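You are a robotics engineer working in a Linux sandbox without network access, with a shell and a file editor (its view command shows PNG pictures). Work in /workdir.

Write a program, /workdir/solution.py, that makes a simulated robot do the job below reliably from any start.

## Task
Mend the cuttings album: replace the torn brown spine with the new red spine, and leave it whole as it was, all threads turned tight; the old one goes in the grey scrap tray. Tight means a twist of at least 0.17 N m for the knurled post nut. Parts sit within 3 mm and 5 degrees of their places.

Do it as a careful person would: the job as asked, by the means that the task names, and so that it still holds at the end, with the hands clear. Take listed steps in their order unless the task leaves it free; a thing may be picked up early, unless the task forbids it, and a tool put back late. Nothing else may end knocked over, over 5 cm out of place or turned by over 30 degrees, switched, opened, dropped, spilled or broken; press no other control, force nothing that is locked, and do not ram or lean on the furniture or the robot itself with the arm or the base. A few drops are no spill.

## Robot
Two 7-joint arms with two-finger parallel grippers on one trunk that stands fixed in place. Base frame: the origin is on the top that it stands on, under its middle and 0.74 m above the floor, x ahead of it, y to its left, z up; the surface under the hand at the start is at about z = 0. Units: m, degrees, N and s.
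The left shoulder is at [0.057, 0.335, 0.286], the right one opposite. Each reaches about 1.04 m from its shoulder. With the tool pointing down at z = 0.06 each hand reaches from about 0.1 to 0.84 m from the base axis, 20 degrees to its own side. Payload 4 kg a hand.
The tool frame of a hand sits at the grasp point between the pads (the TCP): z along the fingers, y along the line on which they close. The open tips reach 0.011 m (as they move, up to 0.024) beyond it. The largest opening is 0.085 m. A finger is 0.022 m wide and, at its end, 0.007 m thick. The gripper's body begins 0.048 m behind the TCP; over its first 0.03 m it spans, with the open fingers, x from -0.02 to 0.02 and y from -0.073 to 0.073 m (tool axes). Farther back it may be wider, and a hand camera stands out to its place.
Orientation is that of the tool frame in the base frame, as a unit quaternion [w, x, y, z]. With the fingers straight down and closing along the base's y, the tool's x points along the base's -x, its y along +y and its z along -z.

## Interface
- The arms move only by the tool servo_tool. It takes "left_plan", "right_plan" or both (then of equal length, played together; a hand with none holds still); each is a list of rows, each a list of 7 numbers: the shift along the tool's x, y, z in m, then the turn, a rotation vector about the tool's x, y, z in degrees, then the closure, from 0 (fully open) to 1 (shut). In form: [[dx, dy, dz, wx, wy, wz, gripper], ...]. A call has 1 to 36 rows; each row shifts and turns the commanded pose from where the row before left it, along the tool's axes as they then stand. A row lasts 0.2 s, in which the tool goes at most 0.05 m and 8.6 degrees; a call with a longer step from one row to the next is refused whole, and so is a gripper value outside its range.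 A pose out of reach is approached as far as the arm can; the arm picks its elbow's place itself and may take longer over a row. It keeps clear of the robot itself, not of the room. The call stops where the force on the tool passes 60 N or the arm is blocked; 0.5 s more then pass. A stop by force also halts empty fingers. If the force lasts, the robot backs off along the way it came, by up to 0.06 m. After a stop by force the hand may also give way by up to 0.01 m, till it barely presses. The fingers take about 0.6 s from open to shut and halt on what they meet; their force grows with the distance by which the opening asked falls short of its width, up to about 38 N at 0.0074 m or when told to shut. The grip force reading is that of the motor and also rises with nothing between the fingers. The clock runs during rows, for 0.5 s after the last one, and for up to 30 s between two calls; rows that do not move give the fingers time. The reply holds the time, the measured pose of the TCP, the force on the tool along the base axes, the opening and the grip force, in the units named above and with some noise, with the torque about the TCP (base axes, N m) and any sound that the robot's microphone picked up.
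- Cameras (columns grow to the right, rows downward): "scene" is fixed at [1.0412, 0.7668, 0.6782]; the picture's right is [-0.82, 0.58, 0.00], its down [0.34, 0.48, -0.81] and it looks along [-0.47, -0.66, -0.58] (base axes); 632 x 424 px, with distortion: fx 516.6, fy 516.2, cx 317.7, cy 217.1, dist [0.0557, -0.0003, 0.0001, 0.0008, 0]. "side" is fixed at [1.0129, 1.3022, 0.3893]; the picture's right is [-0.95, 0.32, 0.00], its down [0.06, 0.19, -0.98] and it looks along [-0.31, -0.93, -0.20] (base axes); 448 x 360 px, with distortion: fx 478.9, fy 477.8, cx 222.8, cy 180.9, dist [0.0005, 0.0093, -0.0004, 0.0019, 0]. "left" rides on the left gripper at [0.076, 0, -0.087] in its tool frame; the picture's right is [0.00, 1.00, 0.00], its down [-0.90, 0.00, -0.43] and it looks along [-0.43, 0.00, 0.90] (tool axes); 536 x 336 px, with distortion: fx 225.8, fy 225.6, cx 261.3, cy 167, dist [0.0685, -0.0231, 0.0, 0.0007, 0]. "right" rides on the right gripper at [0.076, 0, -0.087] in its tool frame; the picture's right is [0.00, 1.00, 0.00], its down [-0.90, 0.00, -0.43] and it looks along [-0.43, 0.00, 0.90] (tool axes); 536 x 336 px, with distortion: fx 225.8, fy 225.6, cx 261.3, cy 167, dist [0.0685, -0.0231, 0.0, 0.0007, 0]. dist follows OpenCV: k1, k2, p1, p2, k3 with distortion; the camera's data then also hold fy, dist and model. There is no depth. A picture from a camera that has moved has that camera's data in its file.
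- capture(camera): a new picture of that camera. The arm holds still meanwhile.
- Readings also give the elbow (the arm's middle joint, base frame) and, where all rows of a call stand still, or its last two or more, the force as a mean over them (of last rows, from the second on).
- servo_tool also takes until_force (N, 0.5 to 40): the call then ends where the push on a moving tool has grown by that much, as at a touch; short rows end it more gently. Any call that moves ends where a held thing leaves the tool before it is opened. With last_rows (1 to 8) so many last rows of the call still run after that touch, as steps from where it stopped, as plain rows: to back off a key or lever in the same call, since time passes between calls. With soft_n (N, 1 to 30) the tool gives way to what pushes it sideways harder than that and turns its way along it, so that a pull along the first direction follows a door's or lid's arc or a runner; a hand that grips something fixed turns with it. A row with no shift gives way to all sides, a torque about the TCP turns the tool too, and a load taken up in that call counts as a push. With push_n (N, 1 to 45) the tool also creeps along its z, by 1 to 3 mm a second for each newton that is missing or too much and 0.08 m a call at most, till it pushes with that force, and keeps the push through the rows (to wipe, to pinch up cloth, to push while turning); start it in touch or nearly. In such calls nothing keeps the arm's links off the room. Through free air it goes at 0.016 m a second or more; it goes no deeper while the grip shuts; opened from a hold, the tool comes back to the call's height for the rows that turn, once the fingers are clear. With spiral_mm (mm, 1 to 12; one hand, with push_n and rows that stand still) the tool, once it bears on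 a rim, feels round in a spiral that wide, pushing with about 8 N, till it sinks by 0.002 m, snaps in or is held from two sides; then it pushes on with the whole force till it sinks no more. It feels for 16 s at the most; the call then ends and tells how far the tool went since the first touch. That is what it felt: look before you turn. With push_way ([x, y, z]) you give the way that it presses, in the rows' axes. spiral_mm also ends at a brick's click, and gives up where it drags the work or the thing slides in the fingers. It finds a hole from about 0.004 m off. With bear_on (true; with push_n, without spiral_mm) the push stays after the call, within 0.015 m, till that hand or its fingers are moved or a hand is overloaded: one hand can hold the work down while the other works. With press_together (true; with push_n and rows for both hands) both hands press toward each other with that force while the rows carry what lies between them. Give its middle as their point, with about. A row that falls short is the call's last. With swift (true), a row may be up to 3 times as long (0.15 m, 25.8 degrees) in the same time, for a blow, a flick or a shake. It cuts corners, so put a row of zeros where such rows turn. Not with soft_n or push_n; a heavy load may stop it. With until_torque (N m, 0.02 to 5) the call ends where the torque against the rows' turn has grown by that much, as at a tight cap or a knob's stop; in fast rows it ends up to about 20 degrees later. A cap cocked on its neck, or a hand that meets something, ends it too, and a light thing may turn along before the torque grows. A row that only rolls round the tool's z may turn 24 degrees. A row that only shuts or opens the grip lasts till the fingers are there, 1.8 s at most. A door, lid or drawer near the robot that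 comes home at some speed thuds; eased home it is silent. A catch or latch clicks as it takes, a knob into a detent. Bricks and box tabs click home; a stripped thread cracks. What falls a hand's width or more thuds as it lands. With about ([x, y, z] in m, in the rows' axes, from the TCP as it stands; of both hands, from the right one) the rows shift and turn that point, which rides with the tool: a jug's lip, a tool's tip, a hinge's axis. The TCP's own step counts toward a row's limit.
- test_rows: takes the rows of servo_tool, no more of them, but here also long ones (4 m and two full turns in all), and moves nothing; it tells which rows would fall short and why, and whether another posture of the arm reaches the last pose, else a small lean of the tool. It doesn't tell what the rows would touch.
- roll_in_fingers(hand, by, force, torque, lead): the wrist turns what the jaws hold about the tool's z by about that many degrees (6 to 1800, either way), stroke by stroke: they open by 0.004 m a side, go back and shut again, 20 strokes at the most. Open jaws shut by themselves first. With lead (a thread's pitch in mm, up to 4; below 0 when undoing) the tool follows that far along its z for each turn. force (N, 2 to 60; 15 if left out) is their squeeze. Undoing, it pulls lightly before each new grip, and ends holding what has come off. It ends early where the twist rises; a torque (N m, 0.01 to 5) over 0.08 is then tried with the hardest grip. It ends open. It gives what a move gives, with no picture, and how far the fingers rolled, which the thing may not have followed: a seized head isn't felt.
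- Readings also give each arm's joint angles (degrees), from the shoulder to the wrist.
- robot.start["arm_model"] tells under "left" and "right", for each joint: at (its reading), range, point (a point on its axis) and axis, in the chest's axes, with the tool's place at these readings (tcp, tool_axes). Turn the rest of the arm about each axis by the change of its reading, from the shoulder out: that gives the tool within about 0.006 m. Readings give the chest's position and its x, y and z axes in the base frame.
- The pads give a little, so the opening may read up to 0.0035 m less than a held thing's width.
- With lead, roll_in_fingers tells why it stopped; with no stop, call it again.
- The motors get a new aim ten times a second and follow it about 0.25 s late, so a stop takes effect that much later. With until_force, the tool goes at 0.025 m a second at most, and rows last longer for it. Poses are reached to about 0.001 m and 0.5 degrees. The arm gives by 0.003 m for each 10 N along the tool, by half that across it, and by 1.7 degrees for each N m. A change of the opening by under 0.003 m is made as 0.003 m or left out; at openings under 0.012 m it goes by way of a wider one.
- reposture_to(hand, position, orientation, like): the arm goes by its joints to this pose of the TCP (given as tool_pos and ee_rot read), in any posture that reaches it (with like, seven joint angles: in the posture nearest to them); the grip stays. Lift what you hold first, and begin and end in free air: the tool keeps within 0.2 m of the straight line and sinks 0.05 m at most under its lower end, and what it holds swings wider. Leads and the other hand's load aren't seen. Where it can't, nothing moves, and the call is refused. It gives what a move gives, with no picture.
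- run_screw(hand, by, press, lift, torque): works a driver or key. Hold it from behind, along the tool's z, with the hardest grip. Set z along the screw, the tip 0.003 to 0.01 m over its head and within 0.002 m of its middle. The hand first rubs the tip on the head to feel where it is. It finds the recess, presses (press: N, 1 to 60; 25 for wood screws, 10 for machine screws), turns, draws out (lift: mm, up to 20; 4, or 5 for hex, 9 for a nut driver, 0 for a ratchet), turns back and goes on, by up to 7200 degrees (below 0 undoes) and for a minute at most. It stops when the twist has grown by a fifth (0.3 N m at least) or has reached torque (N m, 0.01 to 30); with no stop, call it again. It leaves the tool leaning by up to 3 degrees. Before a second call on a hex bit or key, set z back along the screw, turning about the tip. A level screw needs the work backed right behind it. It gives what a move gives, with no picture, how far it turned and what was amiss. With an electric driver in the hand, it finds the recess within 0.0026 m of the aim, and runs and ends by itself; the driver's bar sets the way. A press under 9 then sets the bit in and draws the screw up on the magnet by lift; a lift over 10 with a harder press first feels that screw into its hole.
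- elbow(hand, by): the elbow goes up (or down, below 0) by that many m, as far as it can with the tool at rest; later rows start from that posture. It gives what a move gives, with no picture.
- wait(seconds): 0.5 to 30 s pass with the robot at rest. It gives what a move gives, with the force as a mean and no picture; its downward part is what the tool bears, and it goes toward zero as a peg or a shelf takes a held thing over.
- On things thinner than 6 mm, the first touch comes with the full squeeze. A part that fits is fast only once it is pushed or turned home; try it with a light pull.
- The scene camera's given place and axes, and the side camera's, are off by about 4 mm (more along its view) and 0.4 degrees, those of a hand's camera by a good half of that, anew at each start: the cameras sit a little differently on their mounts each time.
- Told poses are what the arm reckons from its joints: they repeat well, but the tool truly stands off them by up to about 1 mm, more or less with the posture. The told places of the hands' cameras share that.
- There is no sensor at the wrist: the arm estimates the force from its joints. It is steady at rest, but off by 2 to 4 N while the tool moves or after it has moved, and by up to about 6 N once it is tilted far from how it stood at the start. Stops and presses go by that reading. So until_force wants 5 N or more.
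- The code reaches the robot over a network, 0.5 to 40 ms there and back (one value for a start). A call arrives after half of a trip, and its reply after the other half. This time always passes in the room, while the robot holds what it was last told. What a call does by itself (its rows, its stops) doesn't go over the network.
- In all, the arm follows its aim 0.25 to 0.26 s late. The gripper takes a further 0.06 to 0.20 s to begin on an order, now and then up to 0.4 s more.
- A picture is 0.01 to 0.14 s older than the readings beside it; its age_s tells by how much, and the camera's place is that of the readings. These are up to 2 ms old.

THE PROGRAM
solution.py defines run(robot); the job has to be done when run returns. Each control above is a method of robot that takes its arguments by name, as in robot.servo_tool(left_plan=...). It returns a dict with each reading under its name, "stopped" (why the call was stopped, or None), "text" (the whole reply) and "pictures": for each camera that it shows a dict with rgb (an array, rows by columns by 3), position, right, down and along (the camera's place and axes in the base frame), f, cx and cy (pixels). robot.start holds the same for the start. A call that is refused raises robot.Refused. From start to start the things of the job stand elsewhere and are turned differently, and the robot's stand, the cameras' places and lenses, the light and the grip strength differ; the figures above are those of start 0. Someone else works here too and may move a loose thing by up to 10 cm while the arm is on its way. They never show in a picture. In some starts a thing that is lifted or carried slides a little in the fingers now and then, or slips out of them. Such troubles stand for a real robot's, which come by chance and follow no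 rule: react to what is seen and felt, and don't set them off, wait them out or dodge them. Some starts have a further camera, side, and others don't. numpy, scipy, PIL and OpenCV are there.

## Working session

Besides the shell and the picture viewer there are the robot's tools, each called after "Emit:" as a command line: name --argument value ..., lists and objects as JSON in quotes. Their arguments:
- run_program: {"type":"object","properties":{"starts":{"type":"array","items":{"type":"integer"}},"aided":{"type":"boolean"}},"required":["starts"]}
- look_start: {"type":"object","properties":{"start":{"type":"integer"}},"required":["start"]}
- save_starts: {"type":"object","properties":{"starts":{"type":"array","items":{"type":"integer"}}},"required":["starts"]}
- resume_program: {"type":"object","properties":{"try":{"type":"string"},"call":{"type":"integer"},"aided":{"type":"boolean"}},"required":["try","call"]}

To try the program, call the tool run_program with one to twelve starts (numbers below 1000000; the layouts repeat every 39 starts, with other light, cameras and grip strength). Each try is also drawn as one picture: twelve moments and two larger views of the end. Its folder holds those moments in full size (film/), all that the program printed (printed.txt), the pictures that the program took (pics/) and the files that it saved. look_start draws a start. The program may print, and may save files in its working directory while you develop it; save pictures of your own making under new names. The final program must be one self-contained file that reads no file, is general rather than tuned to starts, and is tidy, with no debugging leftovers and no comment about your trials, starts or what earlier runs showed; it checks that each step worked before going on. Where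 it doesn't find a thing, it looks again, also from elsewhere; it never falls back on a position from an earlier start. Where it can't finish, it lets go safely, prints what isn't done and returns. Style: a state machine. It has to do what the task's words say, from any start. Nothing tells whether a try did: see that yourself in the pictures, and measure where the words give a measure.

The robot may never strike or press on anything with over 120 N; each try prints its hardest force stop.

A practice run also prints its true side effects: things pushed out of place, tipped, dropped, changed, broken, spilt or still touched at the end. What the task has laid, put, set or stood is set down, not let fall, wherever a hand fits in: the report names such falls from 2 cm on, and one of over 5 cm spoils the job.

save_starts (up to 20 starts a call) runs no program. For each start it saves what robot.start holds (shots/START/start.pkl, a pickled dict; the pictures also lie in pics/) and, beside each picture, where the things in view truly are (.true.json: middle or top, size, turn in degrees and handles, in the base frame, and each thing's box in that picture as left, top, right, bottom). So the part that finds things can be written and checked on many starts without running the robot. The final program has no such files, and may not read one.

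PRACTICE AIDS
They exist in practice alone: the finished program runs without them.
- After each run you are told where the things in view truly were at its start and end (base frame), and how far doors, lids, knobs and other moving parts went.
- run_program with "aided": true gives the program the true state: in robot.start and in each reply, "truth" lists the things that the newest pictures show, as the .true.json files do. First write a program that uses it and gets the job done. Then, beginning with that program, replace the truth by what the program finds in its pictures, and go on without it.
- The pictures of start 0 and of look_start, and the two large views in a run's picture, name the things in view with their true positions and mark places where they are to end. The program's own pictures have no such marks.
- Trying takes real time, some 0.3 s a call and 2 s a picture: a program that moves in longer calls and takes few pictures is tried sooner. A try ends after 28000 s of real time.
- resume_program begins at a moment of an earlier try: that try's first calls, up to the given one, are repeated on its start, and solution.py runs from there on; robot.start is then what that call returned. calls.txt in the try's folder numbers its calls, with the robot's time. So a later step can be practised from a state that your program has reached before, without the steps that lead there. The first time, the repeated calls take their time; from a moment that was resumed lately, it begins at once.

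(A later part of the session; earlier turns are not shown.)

```bash
cd /workdir; ls; ls src dev runs; wc -l src/*.py dev/*.py; cat src/a_geom.py src/b_arm.py
```

```text
dev
pics
runs
shots
solution.py
src
start0
tmp
dev:
base.py
bundle.py
cal2.py
cal3.py
co.py
col.py
dbg.py
e1.py
e2.py
e3.py
e4.py
e5.py
e6.py
e7.py
e8.py
e9.py
inh.py
kin.py
lib.py
reach.py
red.py
tents.py
truth.py
v1.py

runs:
003_start1
004_start6
005_start6
006_start0
006_start14
006_start2
006_start23
006_start3
006_start4
007_start6
008_start6
009_start6
010_start16
010_start19
010_start29
010_start33
010_start35
010_start36
010_start5
010_start9
011_start22
011_start25

src:
a_geom.py
b_arm.py
c_view.py
d_shape.py
e_fit.py
   73 src/a_geom.py
  196 src/b_arm.py
   90 src/c_view.py
   91 src/d_shape.py
  157 src/e_fit.py
   56 dev/base.py
   45 dev/bundle.py
   15 dev/cal2.py
   18 dev/cal3.py
   14 dev/co.py
   31 dev/col.py
   11 dev/dbg.py
   27 dev/e1.py
   25 dev/e2.py
   43 dev/e3.py
   22 dev/e4.py
   11 dev/e5.py
   13 dev/e6.py
   16 dev/e7.py
   20 dev/e8.py
   18 dev/e9.py
   20 dev/inh.py
   16 dev/kin.py
   42 dev/lib.py
   17 dev/reach.py
   18 dev/red.py
   17 dev/tents.py
    8 dev/truth.py
   36 dev/v1.py
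 1166 total
"""Mend the cuttings album: swap the torn brown spine for the new red one."""
import itertools

import cv2
import numpy as np
from scipy.spatial.transform import Rotation

X, Y, Z = np.eye(3)


# ---------------------------------------------------------------- geometry

def turn(vector):
    """Rotation matrix of a rotation vector in degrees."""
    return cv2.Rodrigues(np.radians(np.asarray(vector, float)))[0]


def turn_of(matrix):
    """Rotation vector, in degrees, of a rotation matrix."""
    return Rotation.from_matrix(matrix).as_rotvec(degrees=True)


def frame(position=(0, 0, 0), rotation=np.eye(3)):
    pose = np.eye(4)
    pose[:3, :3], pose[:3, 3] = rotation, position
    return pose


def shift(x=0.0, y=0.0, z=0.0):
    return frame((x, y, z))


def spin(axis, degrees):
    return frame(rotation=turn(axis * degrees))


def inverse(pose):
    return frame(-pose[:3, :3].T @ pose[:3, 3], pose[:3, :3].T)


def apply(pose, points):
    return np.asarray(points, float) @ pose[:3, :3].T + pose[:3, 3]


def heading(pose):
    return np.degrees(np.arctan2(pose[1, 0], pose[0, 0]))


def tilt(pose):
    return np.degrees(np.arccos(np.clip(pose[2, 2], -1, 1)))


def wrap(degrees):
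    return (degrees + 180.0) % 360.0 - 180.0


def gap(a, b):
    """Distance in m and angle in degrees between two poses."""
    return np.linalg.norm(a[:3, 3] - b[:3, 3]), np.linalg.norm(turn_of(a[:3, :3].T @ b[:3, :3]))


def at_height(pose, z):
    return shift(z=z - pose[2, 3]) @ pose


def unit(vector):
    return vector / np.linalg.norm(vector, axis=-1, keepdims=True)


class Trouble(Exception):
    """A step did not go as planned."""


# ---------------------------------------------------------------- arms

FULL_OPENING = 0.085
FINGERS_DOWN = frame(rotation=np.diag([-1.0, 1.0, -1.0]))
ELBOW_OUT = 12.0


def tip_reach(opening):
    """How far the finger tips stand beyond the TCP at this opening."""
    return float(np.interp(opening, [0, .015, .025, .033, .044, .055, .07, .085],
                           [.0243, .0245, .0241, .0234, .0222, .0203, .0165, .0111]))


class Chain:
    """Kinematics of one arm."""

    def __init__(self, start, side):
        model = start["arm_model"][side]
        chest = frame(start["chest position"], np.array(start["chest axes"]).T)
        self.zero, self.limits = np.array(model["at"]), np.array(model["range"])
        self.points = apply(chest, model["point"])
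        self.axes = unit(np.array(model["axis"]) @ chest[:3, :3].T)
        self.tool = chest @ frame(model["tcp"], turn(turn_of(np.array(model["tool_axes"]).T)))
        self.outward = 1.0 if side == "left" else -1.0
        self.shoulder = np.r_[self.points[0, :2], self.points[1, 2]]

    def forward(self, joints):
        pose, points, axes = np.eye(4), [], []
        for point, axis, angle in zip(self.points, self.axes, joints - self.zero):
            points.append(apply(pose, point))
            axes.append(pose[:3, :3] @ axis)
            rotation = turn(axis * angle)
            pose = pose @ frame(point - rotation @ point, rotation)
        return pose @ self.tool, np.array(points), np.array(axes)

    def swivel(self, points):
        """Outward lean of the elbow about the line from shoulder to wrist, in degrees."""
        line = unit(points[5] - self.shoulder)
        side = unit(np.cross(Z, line))
        arm = points[3] - self.shoulder
        return np.degrees(np.arctan2(self.outward * (arm @ side), arm @ np.cross(line, side)))

    def step(self, joints, goal, swivel=None):
        """One least-motion step towards a pose; returns the joints and the error before it."""
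        pose, points, axes = self.forward(joints)
        error = np.r_[goal[:3, 3] - pose[:3, 3], np.radians(turn_of(goal[:3, :3] @ pose[:3, :3].T))]
        rows = np.c_[np.cross(axes, pose[:3, 3] - points), axes].T
        if swivel is not None:
            line = unit(points[5] - self.shoulder)
            across = np.cross(points[3] - self.shoulder, line)
            moves = np.cross(axes, points[3] - points) * (np.arange(7) < 3)[:, None]
            rows = np.r_[rows, [self.outward * moves @ unit(across)]]
            error = np.r_[error, np.radians(swivel - self.swivel(points)) * np.linalg.norm(across)]
        change = np.degrees(rows.T @ np.linalg.solve(rows @ rows.T + 1e-5 * np.eye(len(rows)), error))
        return joints + change * min(1.0, 25.0 / (np.abs(change).max() + 1e-9)), np.linalg.norm(error[:6])

    def stretch(self, pose):
        """Distance from the shoulder to the wrist with the tool at this pose."""
        return np.linalg.norm(apply(pose, [0, 0, -0.3095]) - self.shoulder)

    def margin(self, joints):
        return np.min(np.r_[joints - self.limits[:, 0], self.limits[:, 1] - joints])

    def solve(self, pose, swivel=ELBOW_OUT):
        """Elbow-up joints for a pose, or None where it is out of reach."""
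        if not 0.255 < self.stretch(pose) < 0.726:
            return None
        way = apply(pose, [0, 0, -0.3095]) - self.shoulder
        joints = np.array([np.degrees(np.arctan2(way[1], way[0])) * self.axes[0, 2], 40, 0, 80, 0, 60, 0.0])
        reached = self.forward(joints)[0]
        about = reached[:3, :3].T @ pose[:3, :3]
        joints[6] = np.degrees(np.arctan2(about[1, 0], about[0, 0])) * np.sign(self.axes[6] @ self.tool[:3, 2])
        for count in range(40):
            joints, error = self.step(joints, pose, swivel)
            if error < 2e-4 and count > 5:
                return wrap(joints)
        return None

    def follow(self, joints, poses):
        """Joints after a path of poses, and the least distance to a joint limit on it."""
        least = 360.0
        for pose in poses:
            for _ in range(2):
                joints, _ = self.step(joints, pose)
            least = min(least, self.margin(joints))
        return joints, least


def path_between(a, b, step, degrees, extra_turns=0):
    """Poses on the straight way from a to b, rolling the short way plus whole extra turns."""
    change = a[:3, :3].T @ b[:3, :3]
    bend = np.cross(Z, change[:, 2])
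    bend = bend / (np.linalg.norm(bend) + 1e-12) * np.degrees(np.arccos(np.clip(change[2, 2], -1, 1)))
    roll = heading(turn(bend).T @ change) + 360.0 * extra_turns
    way = b[:3, 3] - a[:3, 3]
    count = int(max(1, np.ceil(np.linalg.norm(way) / step), np.ceil(np.hypot(roll, np.linalg.norm(bend)) / degrees)))
    return [frame(a[:3, 3] + way * t, a[:3, :3] @ turn(bend * t) @ turn(Z * roll * t))
            for t in np.arange(1, count + 1) / count]


class Arm:
    """One arm, moved by absolute poses of its tool."""

    def __init__(self, cell, side):
        self.cell, self.side = cell, side
        self.chain = Chain(cell.robot.start, side)
        self.aim = self.pose
        self.closure = float(np.clip(1 - self.opening / FULL_OPENING, 0, 1))

    def reading(self, name):
        return self.cell.readings[f"{self.side}_{name}"]

    @property
    def pose(self):
        w, x, y, z = self.reading("ee_rot")
        return frame(self.reading("tool_pos"), Rotation.from_quat([x, y, z, w]).as_matrix())

    @property
    def joints(self):
        return np.array(self.reading("joint angles"), float)

    @property
    def opening(self):
        return self.reading("grip_width")

    @property
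    def force(self):
        return np.array(self.reading("contact_force"), float)

    def call(self, name, **arguments):
        reply = self.cell.call(name, hand=self.side, **arguments)
        self.aim = self.pose
        return reply

    def play(self, steps, **options):
        """Run through (pose, closure) steps; returns why the arm stopped early, or None."""
        for first in range(0, len(steps), 36):
            rows = []
            for pose, closure in steps[first:first + 36]:
                change = inverse(self.aim) @ pose
                rows.append(np.round([*change[:3, 3], *turn_of(change[:3, :3]), closure], 7).tolist())
                self.aim, self.closure = pose, closure
            stopped = self.cell.call("servo_tool", **{f"{self.side}_plan": rows}, **options)["stopped"]
            if stopped or gap(self.aim, self.pose)[0] > 0.015:
                self.aim = self.pose
                return stopped or "the pose was not reached"
        return None

    def route(self, goals, step=0.045, degrees=8.0):
        """Poses through the goals, each turn taken the way round that the joints allow."""
        poses, pose, joints = [], self.aim, self.joints
        for goal in goals:
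            ways = []
            for extra in (0, -1, 1):
                leg = path_between(pose, goal, step, degrees, extra)
                end, least = self.chain.follow(joints, leg[::max(1, len(leg) // 24)] + [goal])
                ways.append((least, leg, end))
                if least > min(4.0, self.chain.margin(joints) - 1.0):
                    break
            _, leg, joints = max(ways, key=lambda way: way[0])
            poses, pose = poses + leg, goal
        return poses

    def move(self, *goals, step=0.045, degrees=8.0, **options):
        return self.play([(pose, self.closure) for pose in self.route(goals, step, degrees)], **options)

    def settle(self, goal, tolerance=0.0004, tries=3):
        """Creep up to a pose until the readings agree with it."""
        for _ in range(tries):
            miss = goal[:3, 3] - self.pose[:3, 3]
            if np.linalg.norm(miss[:2]) < tolerance and abs(miss[2]) < 2 * tolerance:
                return
            self.move(shift(*np.clip(0.7 * miss, -0.002, 0.002)) @ self.aim)

    def grip(self, opening):
        self.play([(self.aim, float(np.clip(1 - opening / FULL_OPENING, 0, 1)))])

    def reposture(self, pose, joints):
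        x, y, z, w = Rotation.from_matrix(pose[:3, :3]).as_quat()
        self.call("reposture_to", position=pose[:3, 3].tolist(), orientation=[w, x, y, z], like=joints.tolist())
        self.aim = pose


class Cell:
    """The robot with its latest readings."""

    def __init__(self, robot):
        self.robot, self.readings = robot, dict(robot.start)
        self.arms = {side: Arm(self, side) for side in ("left", "right")}

    def call(self, name, **arguments):
        reply = getattr(self.robot, name)(**arguments)
        self.readings.update({key: value for key, value in reply.items() if key.startswith(("left_", "right_", "clock"))})
        return reply
```

```bash
cd /workdir; cat src/c_view.py src/d_shape.py src/e_fit.py
```

```text
# ---------------------------------------------------------------- pictures

def ramp(value, zero, one):
    return np.clip((value - zero) / (one - zero), 0, 1)


def materials(rgb):
    """How well each pixel fits each material, judged against the colour of the table's wood."""
    red, green, blue = np.moveaxis(np.log(cv2.GaussianBlur(rgb, (0, 0), 0.7) + 8), -1, 0)
    warm, yellow = red - green, green - blue
    wood = (warm > 0.08) & (warm < 0.45) & (yellow > 0.1) & (yellow < 0.65) & (green > 4.3) & (rgb[..., 0] < 250)
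    table = [0.2, 0.33, 5.0]
    if wood.mean() > 0.03:
        wood &= green >= np.percentile(green[wood], 40)
        table = [np.median(channel[wood]) for channel in (warm, yellow, green)]
    warm, yellow, level = warm - table[0], yellow - table[1], green - table[2]
    colourless = ramp(warm, -0.03, -0.08) * ramp(warm, -0.34, -0.27)
    maps = {
        "green": ramp(warm, -0.22, -0.32) * ramp(yellow, -0.2, -0.05),
        "pale": colourless * ramp(yellow, 0.2, 0.05) * ramp(level, -1.2, -0.8),
        "grey": colourless * ramp(yellow, -0.1, -0.2) * ramp(level, 0.0, -0.3),
        "brass": ramp(warm - 0.33 * yellow, -0.025, -0.07) * ramp(warm, -0.14, -0.08) * ramp(yellow, -0.1, 0.0)
                 * ramp(level, -1.7, -1.3),
        "brown": ramp(warm - 0.2 * yellow, 0.04, 0.08) * ramp(warm - yellow, 0.35, 0.2) * ramp(level, -1.9, -1.5),
        "red": ramp(warm - yellow, 0.3, 0.5) * ramp(warm, 0.1, 0.25),
    }
    maps["cover"] = np.maximum(maps["green"], ramp(level, -0.6, -0.9) * ramp(warm, 0.0, -0.08))
    maps["gilt"] = (1 - maps["red"]) * ramp(level, -1.4, -1.0)
    return {name: value.astype(np.float32) for name, value in maps.items()}


def finger_hulls(opening):
    """Corner points of the two fingers and their links, in the tool frame."""
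    half, tip = opening / 2, tip_reach(opening)
    pad = [(half, tip), (half + 0.008, tip), (half, tip - 0.04), (half + 0.012, tip - 0.04)]
    link = [(half, tip - 0.038), (half + 0.013, tip - 0.034), (half + 0.036, tip - 0.05), (0.07, -0.065),
            (min(half, 0.024), -0.065)]
    return [[(x, side * y, z) for y, z in outline for x in (-width, width)]
            for outline, width in ((pad, 0.0115), (link, 0.015)) for side in (1, -1)]


class View:
    """One picture with its camera; mount is the correction to the camera's told place."""

    def __init__(self, picture, mount=np.eye(4)):
        self.rgb = np.asarray(picture["rgb"], np.float32)
        axes = np.c_[picture["right"], picture["down"], picture["along"]]
        self.told, self.mount = frame(picture["position"], turn(turn_of(axes))), mount
        self.focal = np.array([picture["f"], picture.get("fy", picture["f"])])
        self.centre = np.array([picture["cx"], picture["cy"]]) - 0.5
        self.dist = np.asarray(picture.get("dist", np.zeros(5)), float)
        self.size = np.array(self.rgb.shape[1::-1])
        self.hidden = np.zeros(self.rgb.shape[:2], np.uint8)
        self.materials = materials(self.rgb)

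    @property
    def pose(self):
        return self.told @ self.mount

    def hide(self, pose, hulls):
        for hull in hulls:
            outline = cv2.convexHull(self.project(apply(pose, hull)).round().astype(np.int32))
            cv2.fillConvexPoly(self.hidden, outline, 1)
            cv2.polylines(self.hidden, [outline], True, 1, 5)
        return self

    def project(self, points):
        """Pixels of base-frame points; those behind the camera land far outside."""
        local = apply(inverse(self.pose), points)
        depth = np.maximum(local[..., 2], 1e-3)
        x, y = local[..., 0] / depth, local[..., 1] / depth
        r2 = np.minimum(x * x + y * y, 2.5)
        k1, k2, p1, p2, k3 = self.dist
        scale = 1 + r2 * (k1 + r2 * (k2 + r2 * k3))
        bent = np.stack([x * scale + 2 * p1 * x * y + p2 * (r2 + 2 * x * x),
                         y * scale + 2 * p2 * x * y + p1 * (r2 + 2 * y * y)], -1)
        return np.where(local[..., 2:] > 0.005, bent * self.focal + self.centre, -1e4)

    def shows(self, pixels, border=2):
        inside = np.all((pixels >= border) & (pixels <= self.size - 1 - border), -1)
        column, row = np.moveaxis(np.clip(pixels, 0, self.size - 1).round().astype(int), -1, 0)
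        return inside & (self.hidden[row, column] == 0)

    def sample(self, pixels, material=None):
        """Colours, or the fit to a material, at a two-dimensional array of pixels."""
        grid = np.clip(pixels, -10, 2000).astype(np.float32)
        return cv2.remap(self.materials[material] if material else self.rgb, grid[..., 0], grid[..., 1],
                         cv2.INTER_LINEAR, borderMode=cv2.BORDER_REPLICATE)


# ---------------------------------------------------------------- shapes

POST_X, POST_TOP, COVER_TOP = 0.075, 0.060, 0.032


class Shape:
    """Points on the edges of a thing, and the boxes that it fills, in its own frame."""

    def __init__(self, material, length, width, middle=0.0):
        self.material, self.length, self.width, self.middle = material, length, width, middle
        self.points, self.tangents, self.outward = (np.zeros((0, 3)) for _ in range(3))
        self.faces, self.inside, self.kinds, self.boxes = np.zeros((0, 2, 3)), np.zeros(0, "U8"), np.zeros(0, "U8"), []

    def add(self, points, tangents, outward, faces=(0, 0), material=None, kind="side"):
        """Edge points. With two faces an edge counts on the outline only, without them wherever it shows."""
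        def each(value):
            return np.broadcast_to(value, np.shape(points))
        self.points = np.r_[self.points, points]
        self.tangents = np.r_[self.tangents, each(tangents)]
        self.outward = np.r_[self.outward, each(outward)]
        self.faces = np.r_[self.faces, np.stack([each(face) for face in faces], 1)]
        self.inside = np.r_[self.inside, [material or self.material] * len(points)]
        self.kinds = np.r_[self.kinds, [kind] * len(points)]
        return self

    def line(self, a, b, outward, spacing=0.003, **options):
        a, b = np.array(a, float), np.array(b, float)
        count = int(np.ceil(np.linalg.norm(b - a) / spacing))
        return self.add(a + np.outer((np.arange(count) + 0.5) / count, b - a), unit(b - a), outward, **options)

    def prism(self, section, length):
        """The outline of a (y, z) section, given counter-clockwise, drawn out along x."""
        section = np.c_[np.zeros(len(section)), section]
        for before, corner, after in zip(np.roll(section, 1, 0), section, np.roll(section, -1, 0)):
            first, second = unit(np.cross(corner - before, X)), unit(np.cross(after - corner, X))
            if np.cross(first, second)[0] > 0:
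                self.line(corner - X * length / 2, corner + X * length / 2, first + second, faces=(first, second))
            for end in (X, -X):
                self.line(corner + end * length / 2, after + end * length / 2, second + end, 0.002,
                          faces=(second, end), kind="across")
        return self

    def slab(self, length, y, z):
        self.boxes.append(((-length / 2, y[0], z[0]), (length / 2, y[1], z[1])))
        return self.prism([(y[0], z[0]), (y[1], z[0]), (y[1], z[1]), (y[0], z[1])], length)

    def ring(self, centre, radius, count, face=None):
        """The rim of a face, or without one the rim of a hole."""
        angles = np.linspace(0, 2 * np.pi, count, endpoint=False)
        radial = np.c_[np.cos(angles), np.sin(angles), np.zeros(count)]
        points, tangents = centre + radius * radial, np.cross(Z, radial)
        if face is None:
            return self.add(points, tangents, -radial, kind="hole")
        return self.add(points, tangents, radial + face, faces=(radial, face))

    def post_holes(self):
        for side in (1, -1):
            self.ring(X * side * POST_X, 0.0036, 20)
        return self

    def patch(self, x, y, z, material):
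        for end, sign in zip((0, 1), (-1, 1)):
            self.line((x[0], y[end], z), (x[1], y[end], z), sign * Y, 0.002, material=material)
            self.line((x[end], y[0], z), (x[end], y[1], z), sign * X, 0.002, material=material)
        return self


def flat_part(material, length, width, thickness):
    return Shape(material, length, width).slab(length, (-width / 2, width / 2), (-thickness, 0)).post_holes()


def spine_part(material):
    shape = Shape(material, 0.24, 0.044, -0.002).post_holes()
    shape.prism([(-0.024, -0.034), (-0.020, -0.034), (-0.020, -0.008), (0.020, -0.008), (0.020, 0), (-0.024, 0)], 0.24)
    shape.boxes = [((-0.12, -0.024, -0.008), (0.12, 0.020, 0)), ((-0.12, -0.024, -0.034), (0.12, -0.020, 0))]
    if material == "red":
        for x, side in itertools.product((0.053, -0.053), (1, -1)):
            shape.line((x + side * 0.0013, -0.021, 0), (x + side * 0.0013, 0.017, 0), -side * X, 0.002, kind="across")
    return shape


ALBUM = Shape("cover", 0.24, 0.13, 0.086).slab(0.2397, (-0.019, 0.1508), (0.029, 0.0312))
ALBUM.patch((-0.0503, 0.0503), (0.0607, 0.1112), COVER_TOP, "pale").boxes.append(((-0.118, -0.019, 0), (0.118, 0.149, 0.03)))
TRAY = Shape("grey", 0.29, 0.095).slab(0.29, (-0.0475, 0.0475), (0, 0.03))
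NUT = Shape("brass", 0.025, 0.025).ring(-0.0013 * Z, 0.0121, 48, Z).ring(-0.0092 * Z, 0.0121, 48, -Z)
NUT.ring(0, 0.0034, 20).boxes.append(((-0.011, -0.011, -0.01), (0.011, 0.011, 0)))
BAR = flat_part("brass", 0.21, 0.018, 0.008)
STRIP = flat_part("pale", 0.22, 0.026, 0.006)
BROWN_SPINE, RED_SPINE = spine_part("brown"), spine_part("red")


# ---------------------------------------------------------------- measuring

def behind(points, eye, shape, pose):
    """Which points the boxes of a shape hide from the eye."""
    start, ends = apply(inverse(pose), eye), apply(inverse(pose), points)
    hidden = np.zeros(len(points), bool)
    for low, high in shape.boxes:
        cuts = (np.array([low, high])[:, None] + [[[2e-4]], [[-2e-4]]] - start) / (ends - start + 1e-12)
        enter, leave = cuts.min(0).max(1), cuts.max(0).min(1)
        hidden |= (enter < leave) & (enter < 1) & (leave > 0)
    return hidden


class Trace:
    """The edges of a shape that a view should show, and how strongly it shows one beside each."""

    def __init__(self, view, shape, pose, reach, others=()):
        eye, rotation = view.pose[:3, 3], pose[:3, :3]
        points = apply(pose, shape.points)
        facing = np.einsum("nfk,nk->nf", shape.faces @ rotation.T, eye - points)
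        keep = (facing.prod(1) <= 0) & view.shows(view.project(points), 4)
        for other, where in [(shape, pose), *others]:
            keep[keep] = ~behind(points[keep], eye, other, where)
        self.points, self.kinds = points[keep], shape.kinds[keep]
        self.pixels = view.project(self.points)
        slopes = np.stack([view.project(self.points + 1e-4 * axis) - self.pixels for axis in np.eye(3)], -1) / 1e-4
        along, out = (np.einsum("nik,nk->ni", slopes, way[keep] @ rotation.T) for way in (shape.tangents, shape.outward))
        self.normals = unit(along[:, ::-1] * [1, -1] + 1e-9)
        self.normals *= np.where((self.normals * out).sum(1) < 0, -1, 1)[:, None]
        self.gradient = np.einsum("ni,nik->nk", self.normals, slopes)
        self.offsets = np.arange(-2 * reach, 2 * reach + 1) / 2
        self.strength = self.profile(view, shape.inside[keep]) if keep.any() else np.zeros((0, len(self.offsets)))

    def profile(self, view, inside):
        steps = np.arange(2 * self.offsets[0] - 4, 2 * self.offsets[-1] + 5) / 2
        grid = self.pixels[:, None] + steps[:, None] * self.normals[:, None]
        aside = (self.normals[:, ::-1] * [1, -1])[:, None]
        colour = sum(view.sample(grid + side * aside) for side in (-1, 0, 1)) / 3
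        inner, outer = colour[:, 2:-6], colour[:, 6:-2]
        self.contrast = np.linalg.norm(outer - inner, axis=-1)
        fit = np.zeros(grid.shape[:2])
        for material in set(inside):
            fit[inside == material] = view.sample(grid[inside == material], material)
        relative = self.contrast / (0.5 * np.linalg.norm(outer + inner, axis=-1) + 60)
        gate = (0.1 + 0.9 * fit[:, :-8]) * (1 - 0.5 * fit[:, 8:]) * view.shows(grid[:, 4:-4])
        return np.tanh(relative / 0.2) * gate

    def nearest(self):
        """Offset in pixels and strength of the likeliest edge beside each point."""
        left, middle, right = self.contrast[:, :-2], self.contrast[:, 1:-1], self.contrast[:, 2:]
        score = self.strength[:, 1:-1] * (middle >= left) * (middle > right)
        best = np.argmax(score * np.exp(-(self.offsets[1:-1] / self.offsets[-1]) ** 2), 1)
        left, middle, right, score = (value[np.arange(len(best)), best] for value in (left, middle, right, score))
        fraction = 0.25 * (right - left) / np.maximum(2 * middle - left - right, 1e-6)
        return self.offsets[best + 1] + np.clip(fraction, -0.25, 0.25), score


def support(views, shape, pose, others=()):
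    """The share of the shape's edges that the views bear out; sides, cross edges and holes count alike."""
    traces = [Trace(view, shape, pose, 1, others) for view in views]
    found = np.concatenate([ramp(trace.strength[:, 1:-1].max(1), 0.1, 0.4) for trace in traces])
    kinds = np.concatenate([trace.kinds for trace in traces])
    groups = [found[kinds == kind] for kind in set(shape.kinds)]
    weights = [min(1.0, len(group) / 15) for group in groups]
    return sum(weight * group.mean() for weight, group in zip(weights, groups) if weight) / max(sum(weights), 1.5)


def nudge(change):
    return frame(change[:3], turn(np.degrees(change[3:6])))


def in_radians(spread):
    return np.r_[spread[:3], np.radians(spread[3:])]


def fit_edges(views, shape, guess, spread, reaches, others=(), mount_spread=None):
    """The pose near a guess at which the shape's edges lie on those in the views.

    spread is the doubt about the guess: m along, then degrees about, the shape's axes.
    With mount_spread the views' common camera mount is corrected too.
    """
    doubt = np.r_[in_radians(spread), in_radians(mount_spread or [0] * 6)]
    state, pose, mount = np.zeros(12), guess, views[0].mount
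    for reach in reaches:
        rows, misses, weights = [], [], []
        for view in views:
            trace = Trace(view, shape, pose, reach, others)
            if len(trace.points):
                blocks = []
                for body, sign in ((pose, 1), (view.pose, -1)):
                    push = sign * trace.gradient @ body[:3, :3]
                    blocks += [push, np.cross(apply(inverse(body), trace.points), push)]
                miss, weight = trace.nearest()
                rows.append(np.hstack(blocks) * doubt)
                misses.append(miss)
                weights.append(weight)
        if not rows:
            break
        rows, misses, weights = np.vstack(rows), np.concatenate(misses), np.concatenate(weights)
        step = np.zeros(12)
        for scale in np.geomspace(reach, max(0.5, reach / 6), 6):
            weight = weights / (1 + ((misses - rows @ step) / scale) ** 2) ** 2 / max(1.0, scale) ** 2 / 2
            step = np.linalg.solve((rows.T * weight) @ rows + np.eye(12), (rows.T * weight) @ misses - state)
        state += step
        pose = guess @ nudge(state[:6] * doubt[:6])
        if mount_spread:
            for view in views:
                view.mount = mount @ nudge(state[6:] * doubt[6:])
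    return pose


def measure(views, shape, guess, spread, slide=0.0, others=(), reach=12):
    """Fit a shape near a guess, trying places up to slide along its length; returns the pose and its score."""
    pose = fit_edges(views, shape, guess, spread, [reach, reach * 2 // 3, 4], others)
    if slide:
        places = [pose @ shift(x) for x in sorted(np.arange(-slide, slide + 1e-6, 0.001), key=abs)]
        pose = max(places, key=lambda place: support(views, shape, place, others))
    pose = fit_edges(views, shape, pose, spread, [4, 3, 2, 2], others)
    return pose, support(views, shape, pose, others)


def patches(views, shape, material, height, middle, radius, count):
    """Level poses, best first, at which the shape's footprint stands out in its colour."""
    cell = max(shape.width / 14, radius / 150, 0.001)
    cell = min(cell, 0.005)
    half = int((radius + shape.length / 2) / cell) + 8
    steps = np.arange(-half, half + 1) * cell
    ground = np.stack([*np.meshgrid(middle[0] + steps, middle[1] + steps), np.full((len(steps),) * 2, height)], -1)
    evidence = np.zeros((len(steps), len(steps), 2), np.float32)
    for view in views:
        pixels = view.project(ground)
        evidence += view.shows(pixels)[..., None] * np.dstack([view.sample(pixels, material), np.ones(pixels.shape[:2])])
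    evidence /= np.maximum(evidence[..., 1:], 1)
    inner = (np.array([shape.length, shape.width]) / cell).astype(int) | 1
    outer = inner + 2 * max(3, int(min(0.4 * shape.width, 0.03) / cell))
    beyond = np.hypot(*np.meshgrid(steps, steps)) > radius
    found = []
    for yaw in np.arange(0, 180, 3.0) if shape.length > shape.width else [0.0]:
        turned = cv2.warpAffine(evidence, cv2.getRotationMatrix2D((half, half), yaw, 1), evidence.shape[:2])
        within, whole = (cv2.boxFilter(turned, -1, tuple(size.tolist()), normalize=False) for size in (inner, outer))
        around = whole - within
        score = (within[..., 0] / np.maximum(within[..., 1], 0.8 * inner.prod())
                 - 0.7 * around[..., 0] / np.maximum(around[..., 1], 0.3 * (outer.prod() - inner.prod())))
        score[beyond] = -1
        for _ in range(count):
            row, column = np.unravel_index(score.argmax(), score.shape)
            found.append((score[row, column], shift(*middle[:2], height) @ spin(Z, yaw) @ shift(steps[column], steps[row])))
            cv2.rectangle(score, (column, row) - inner // 2, (column, row) + inner // 2, -1, -1)
    best = []
    for score, pose in sorted(found, key=lambda entry: -entry[0]):
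        if score > 0.15 and len(best) < count and all(
                np.any(np.abs(apply(inverse(other), pose[:3, 3])[:2]) > np.array([shape.length, shape.width]) * 0.6)
                for other in best):
            best.append(pose)
    return best
```

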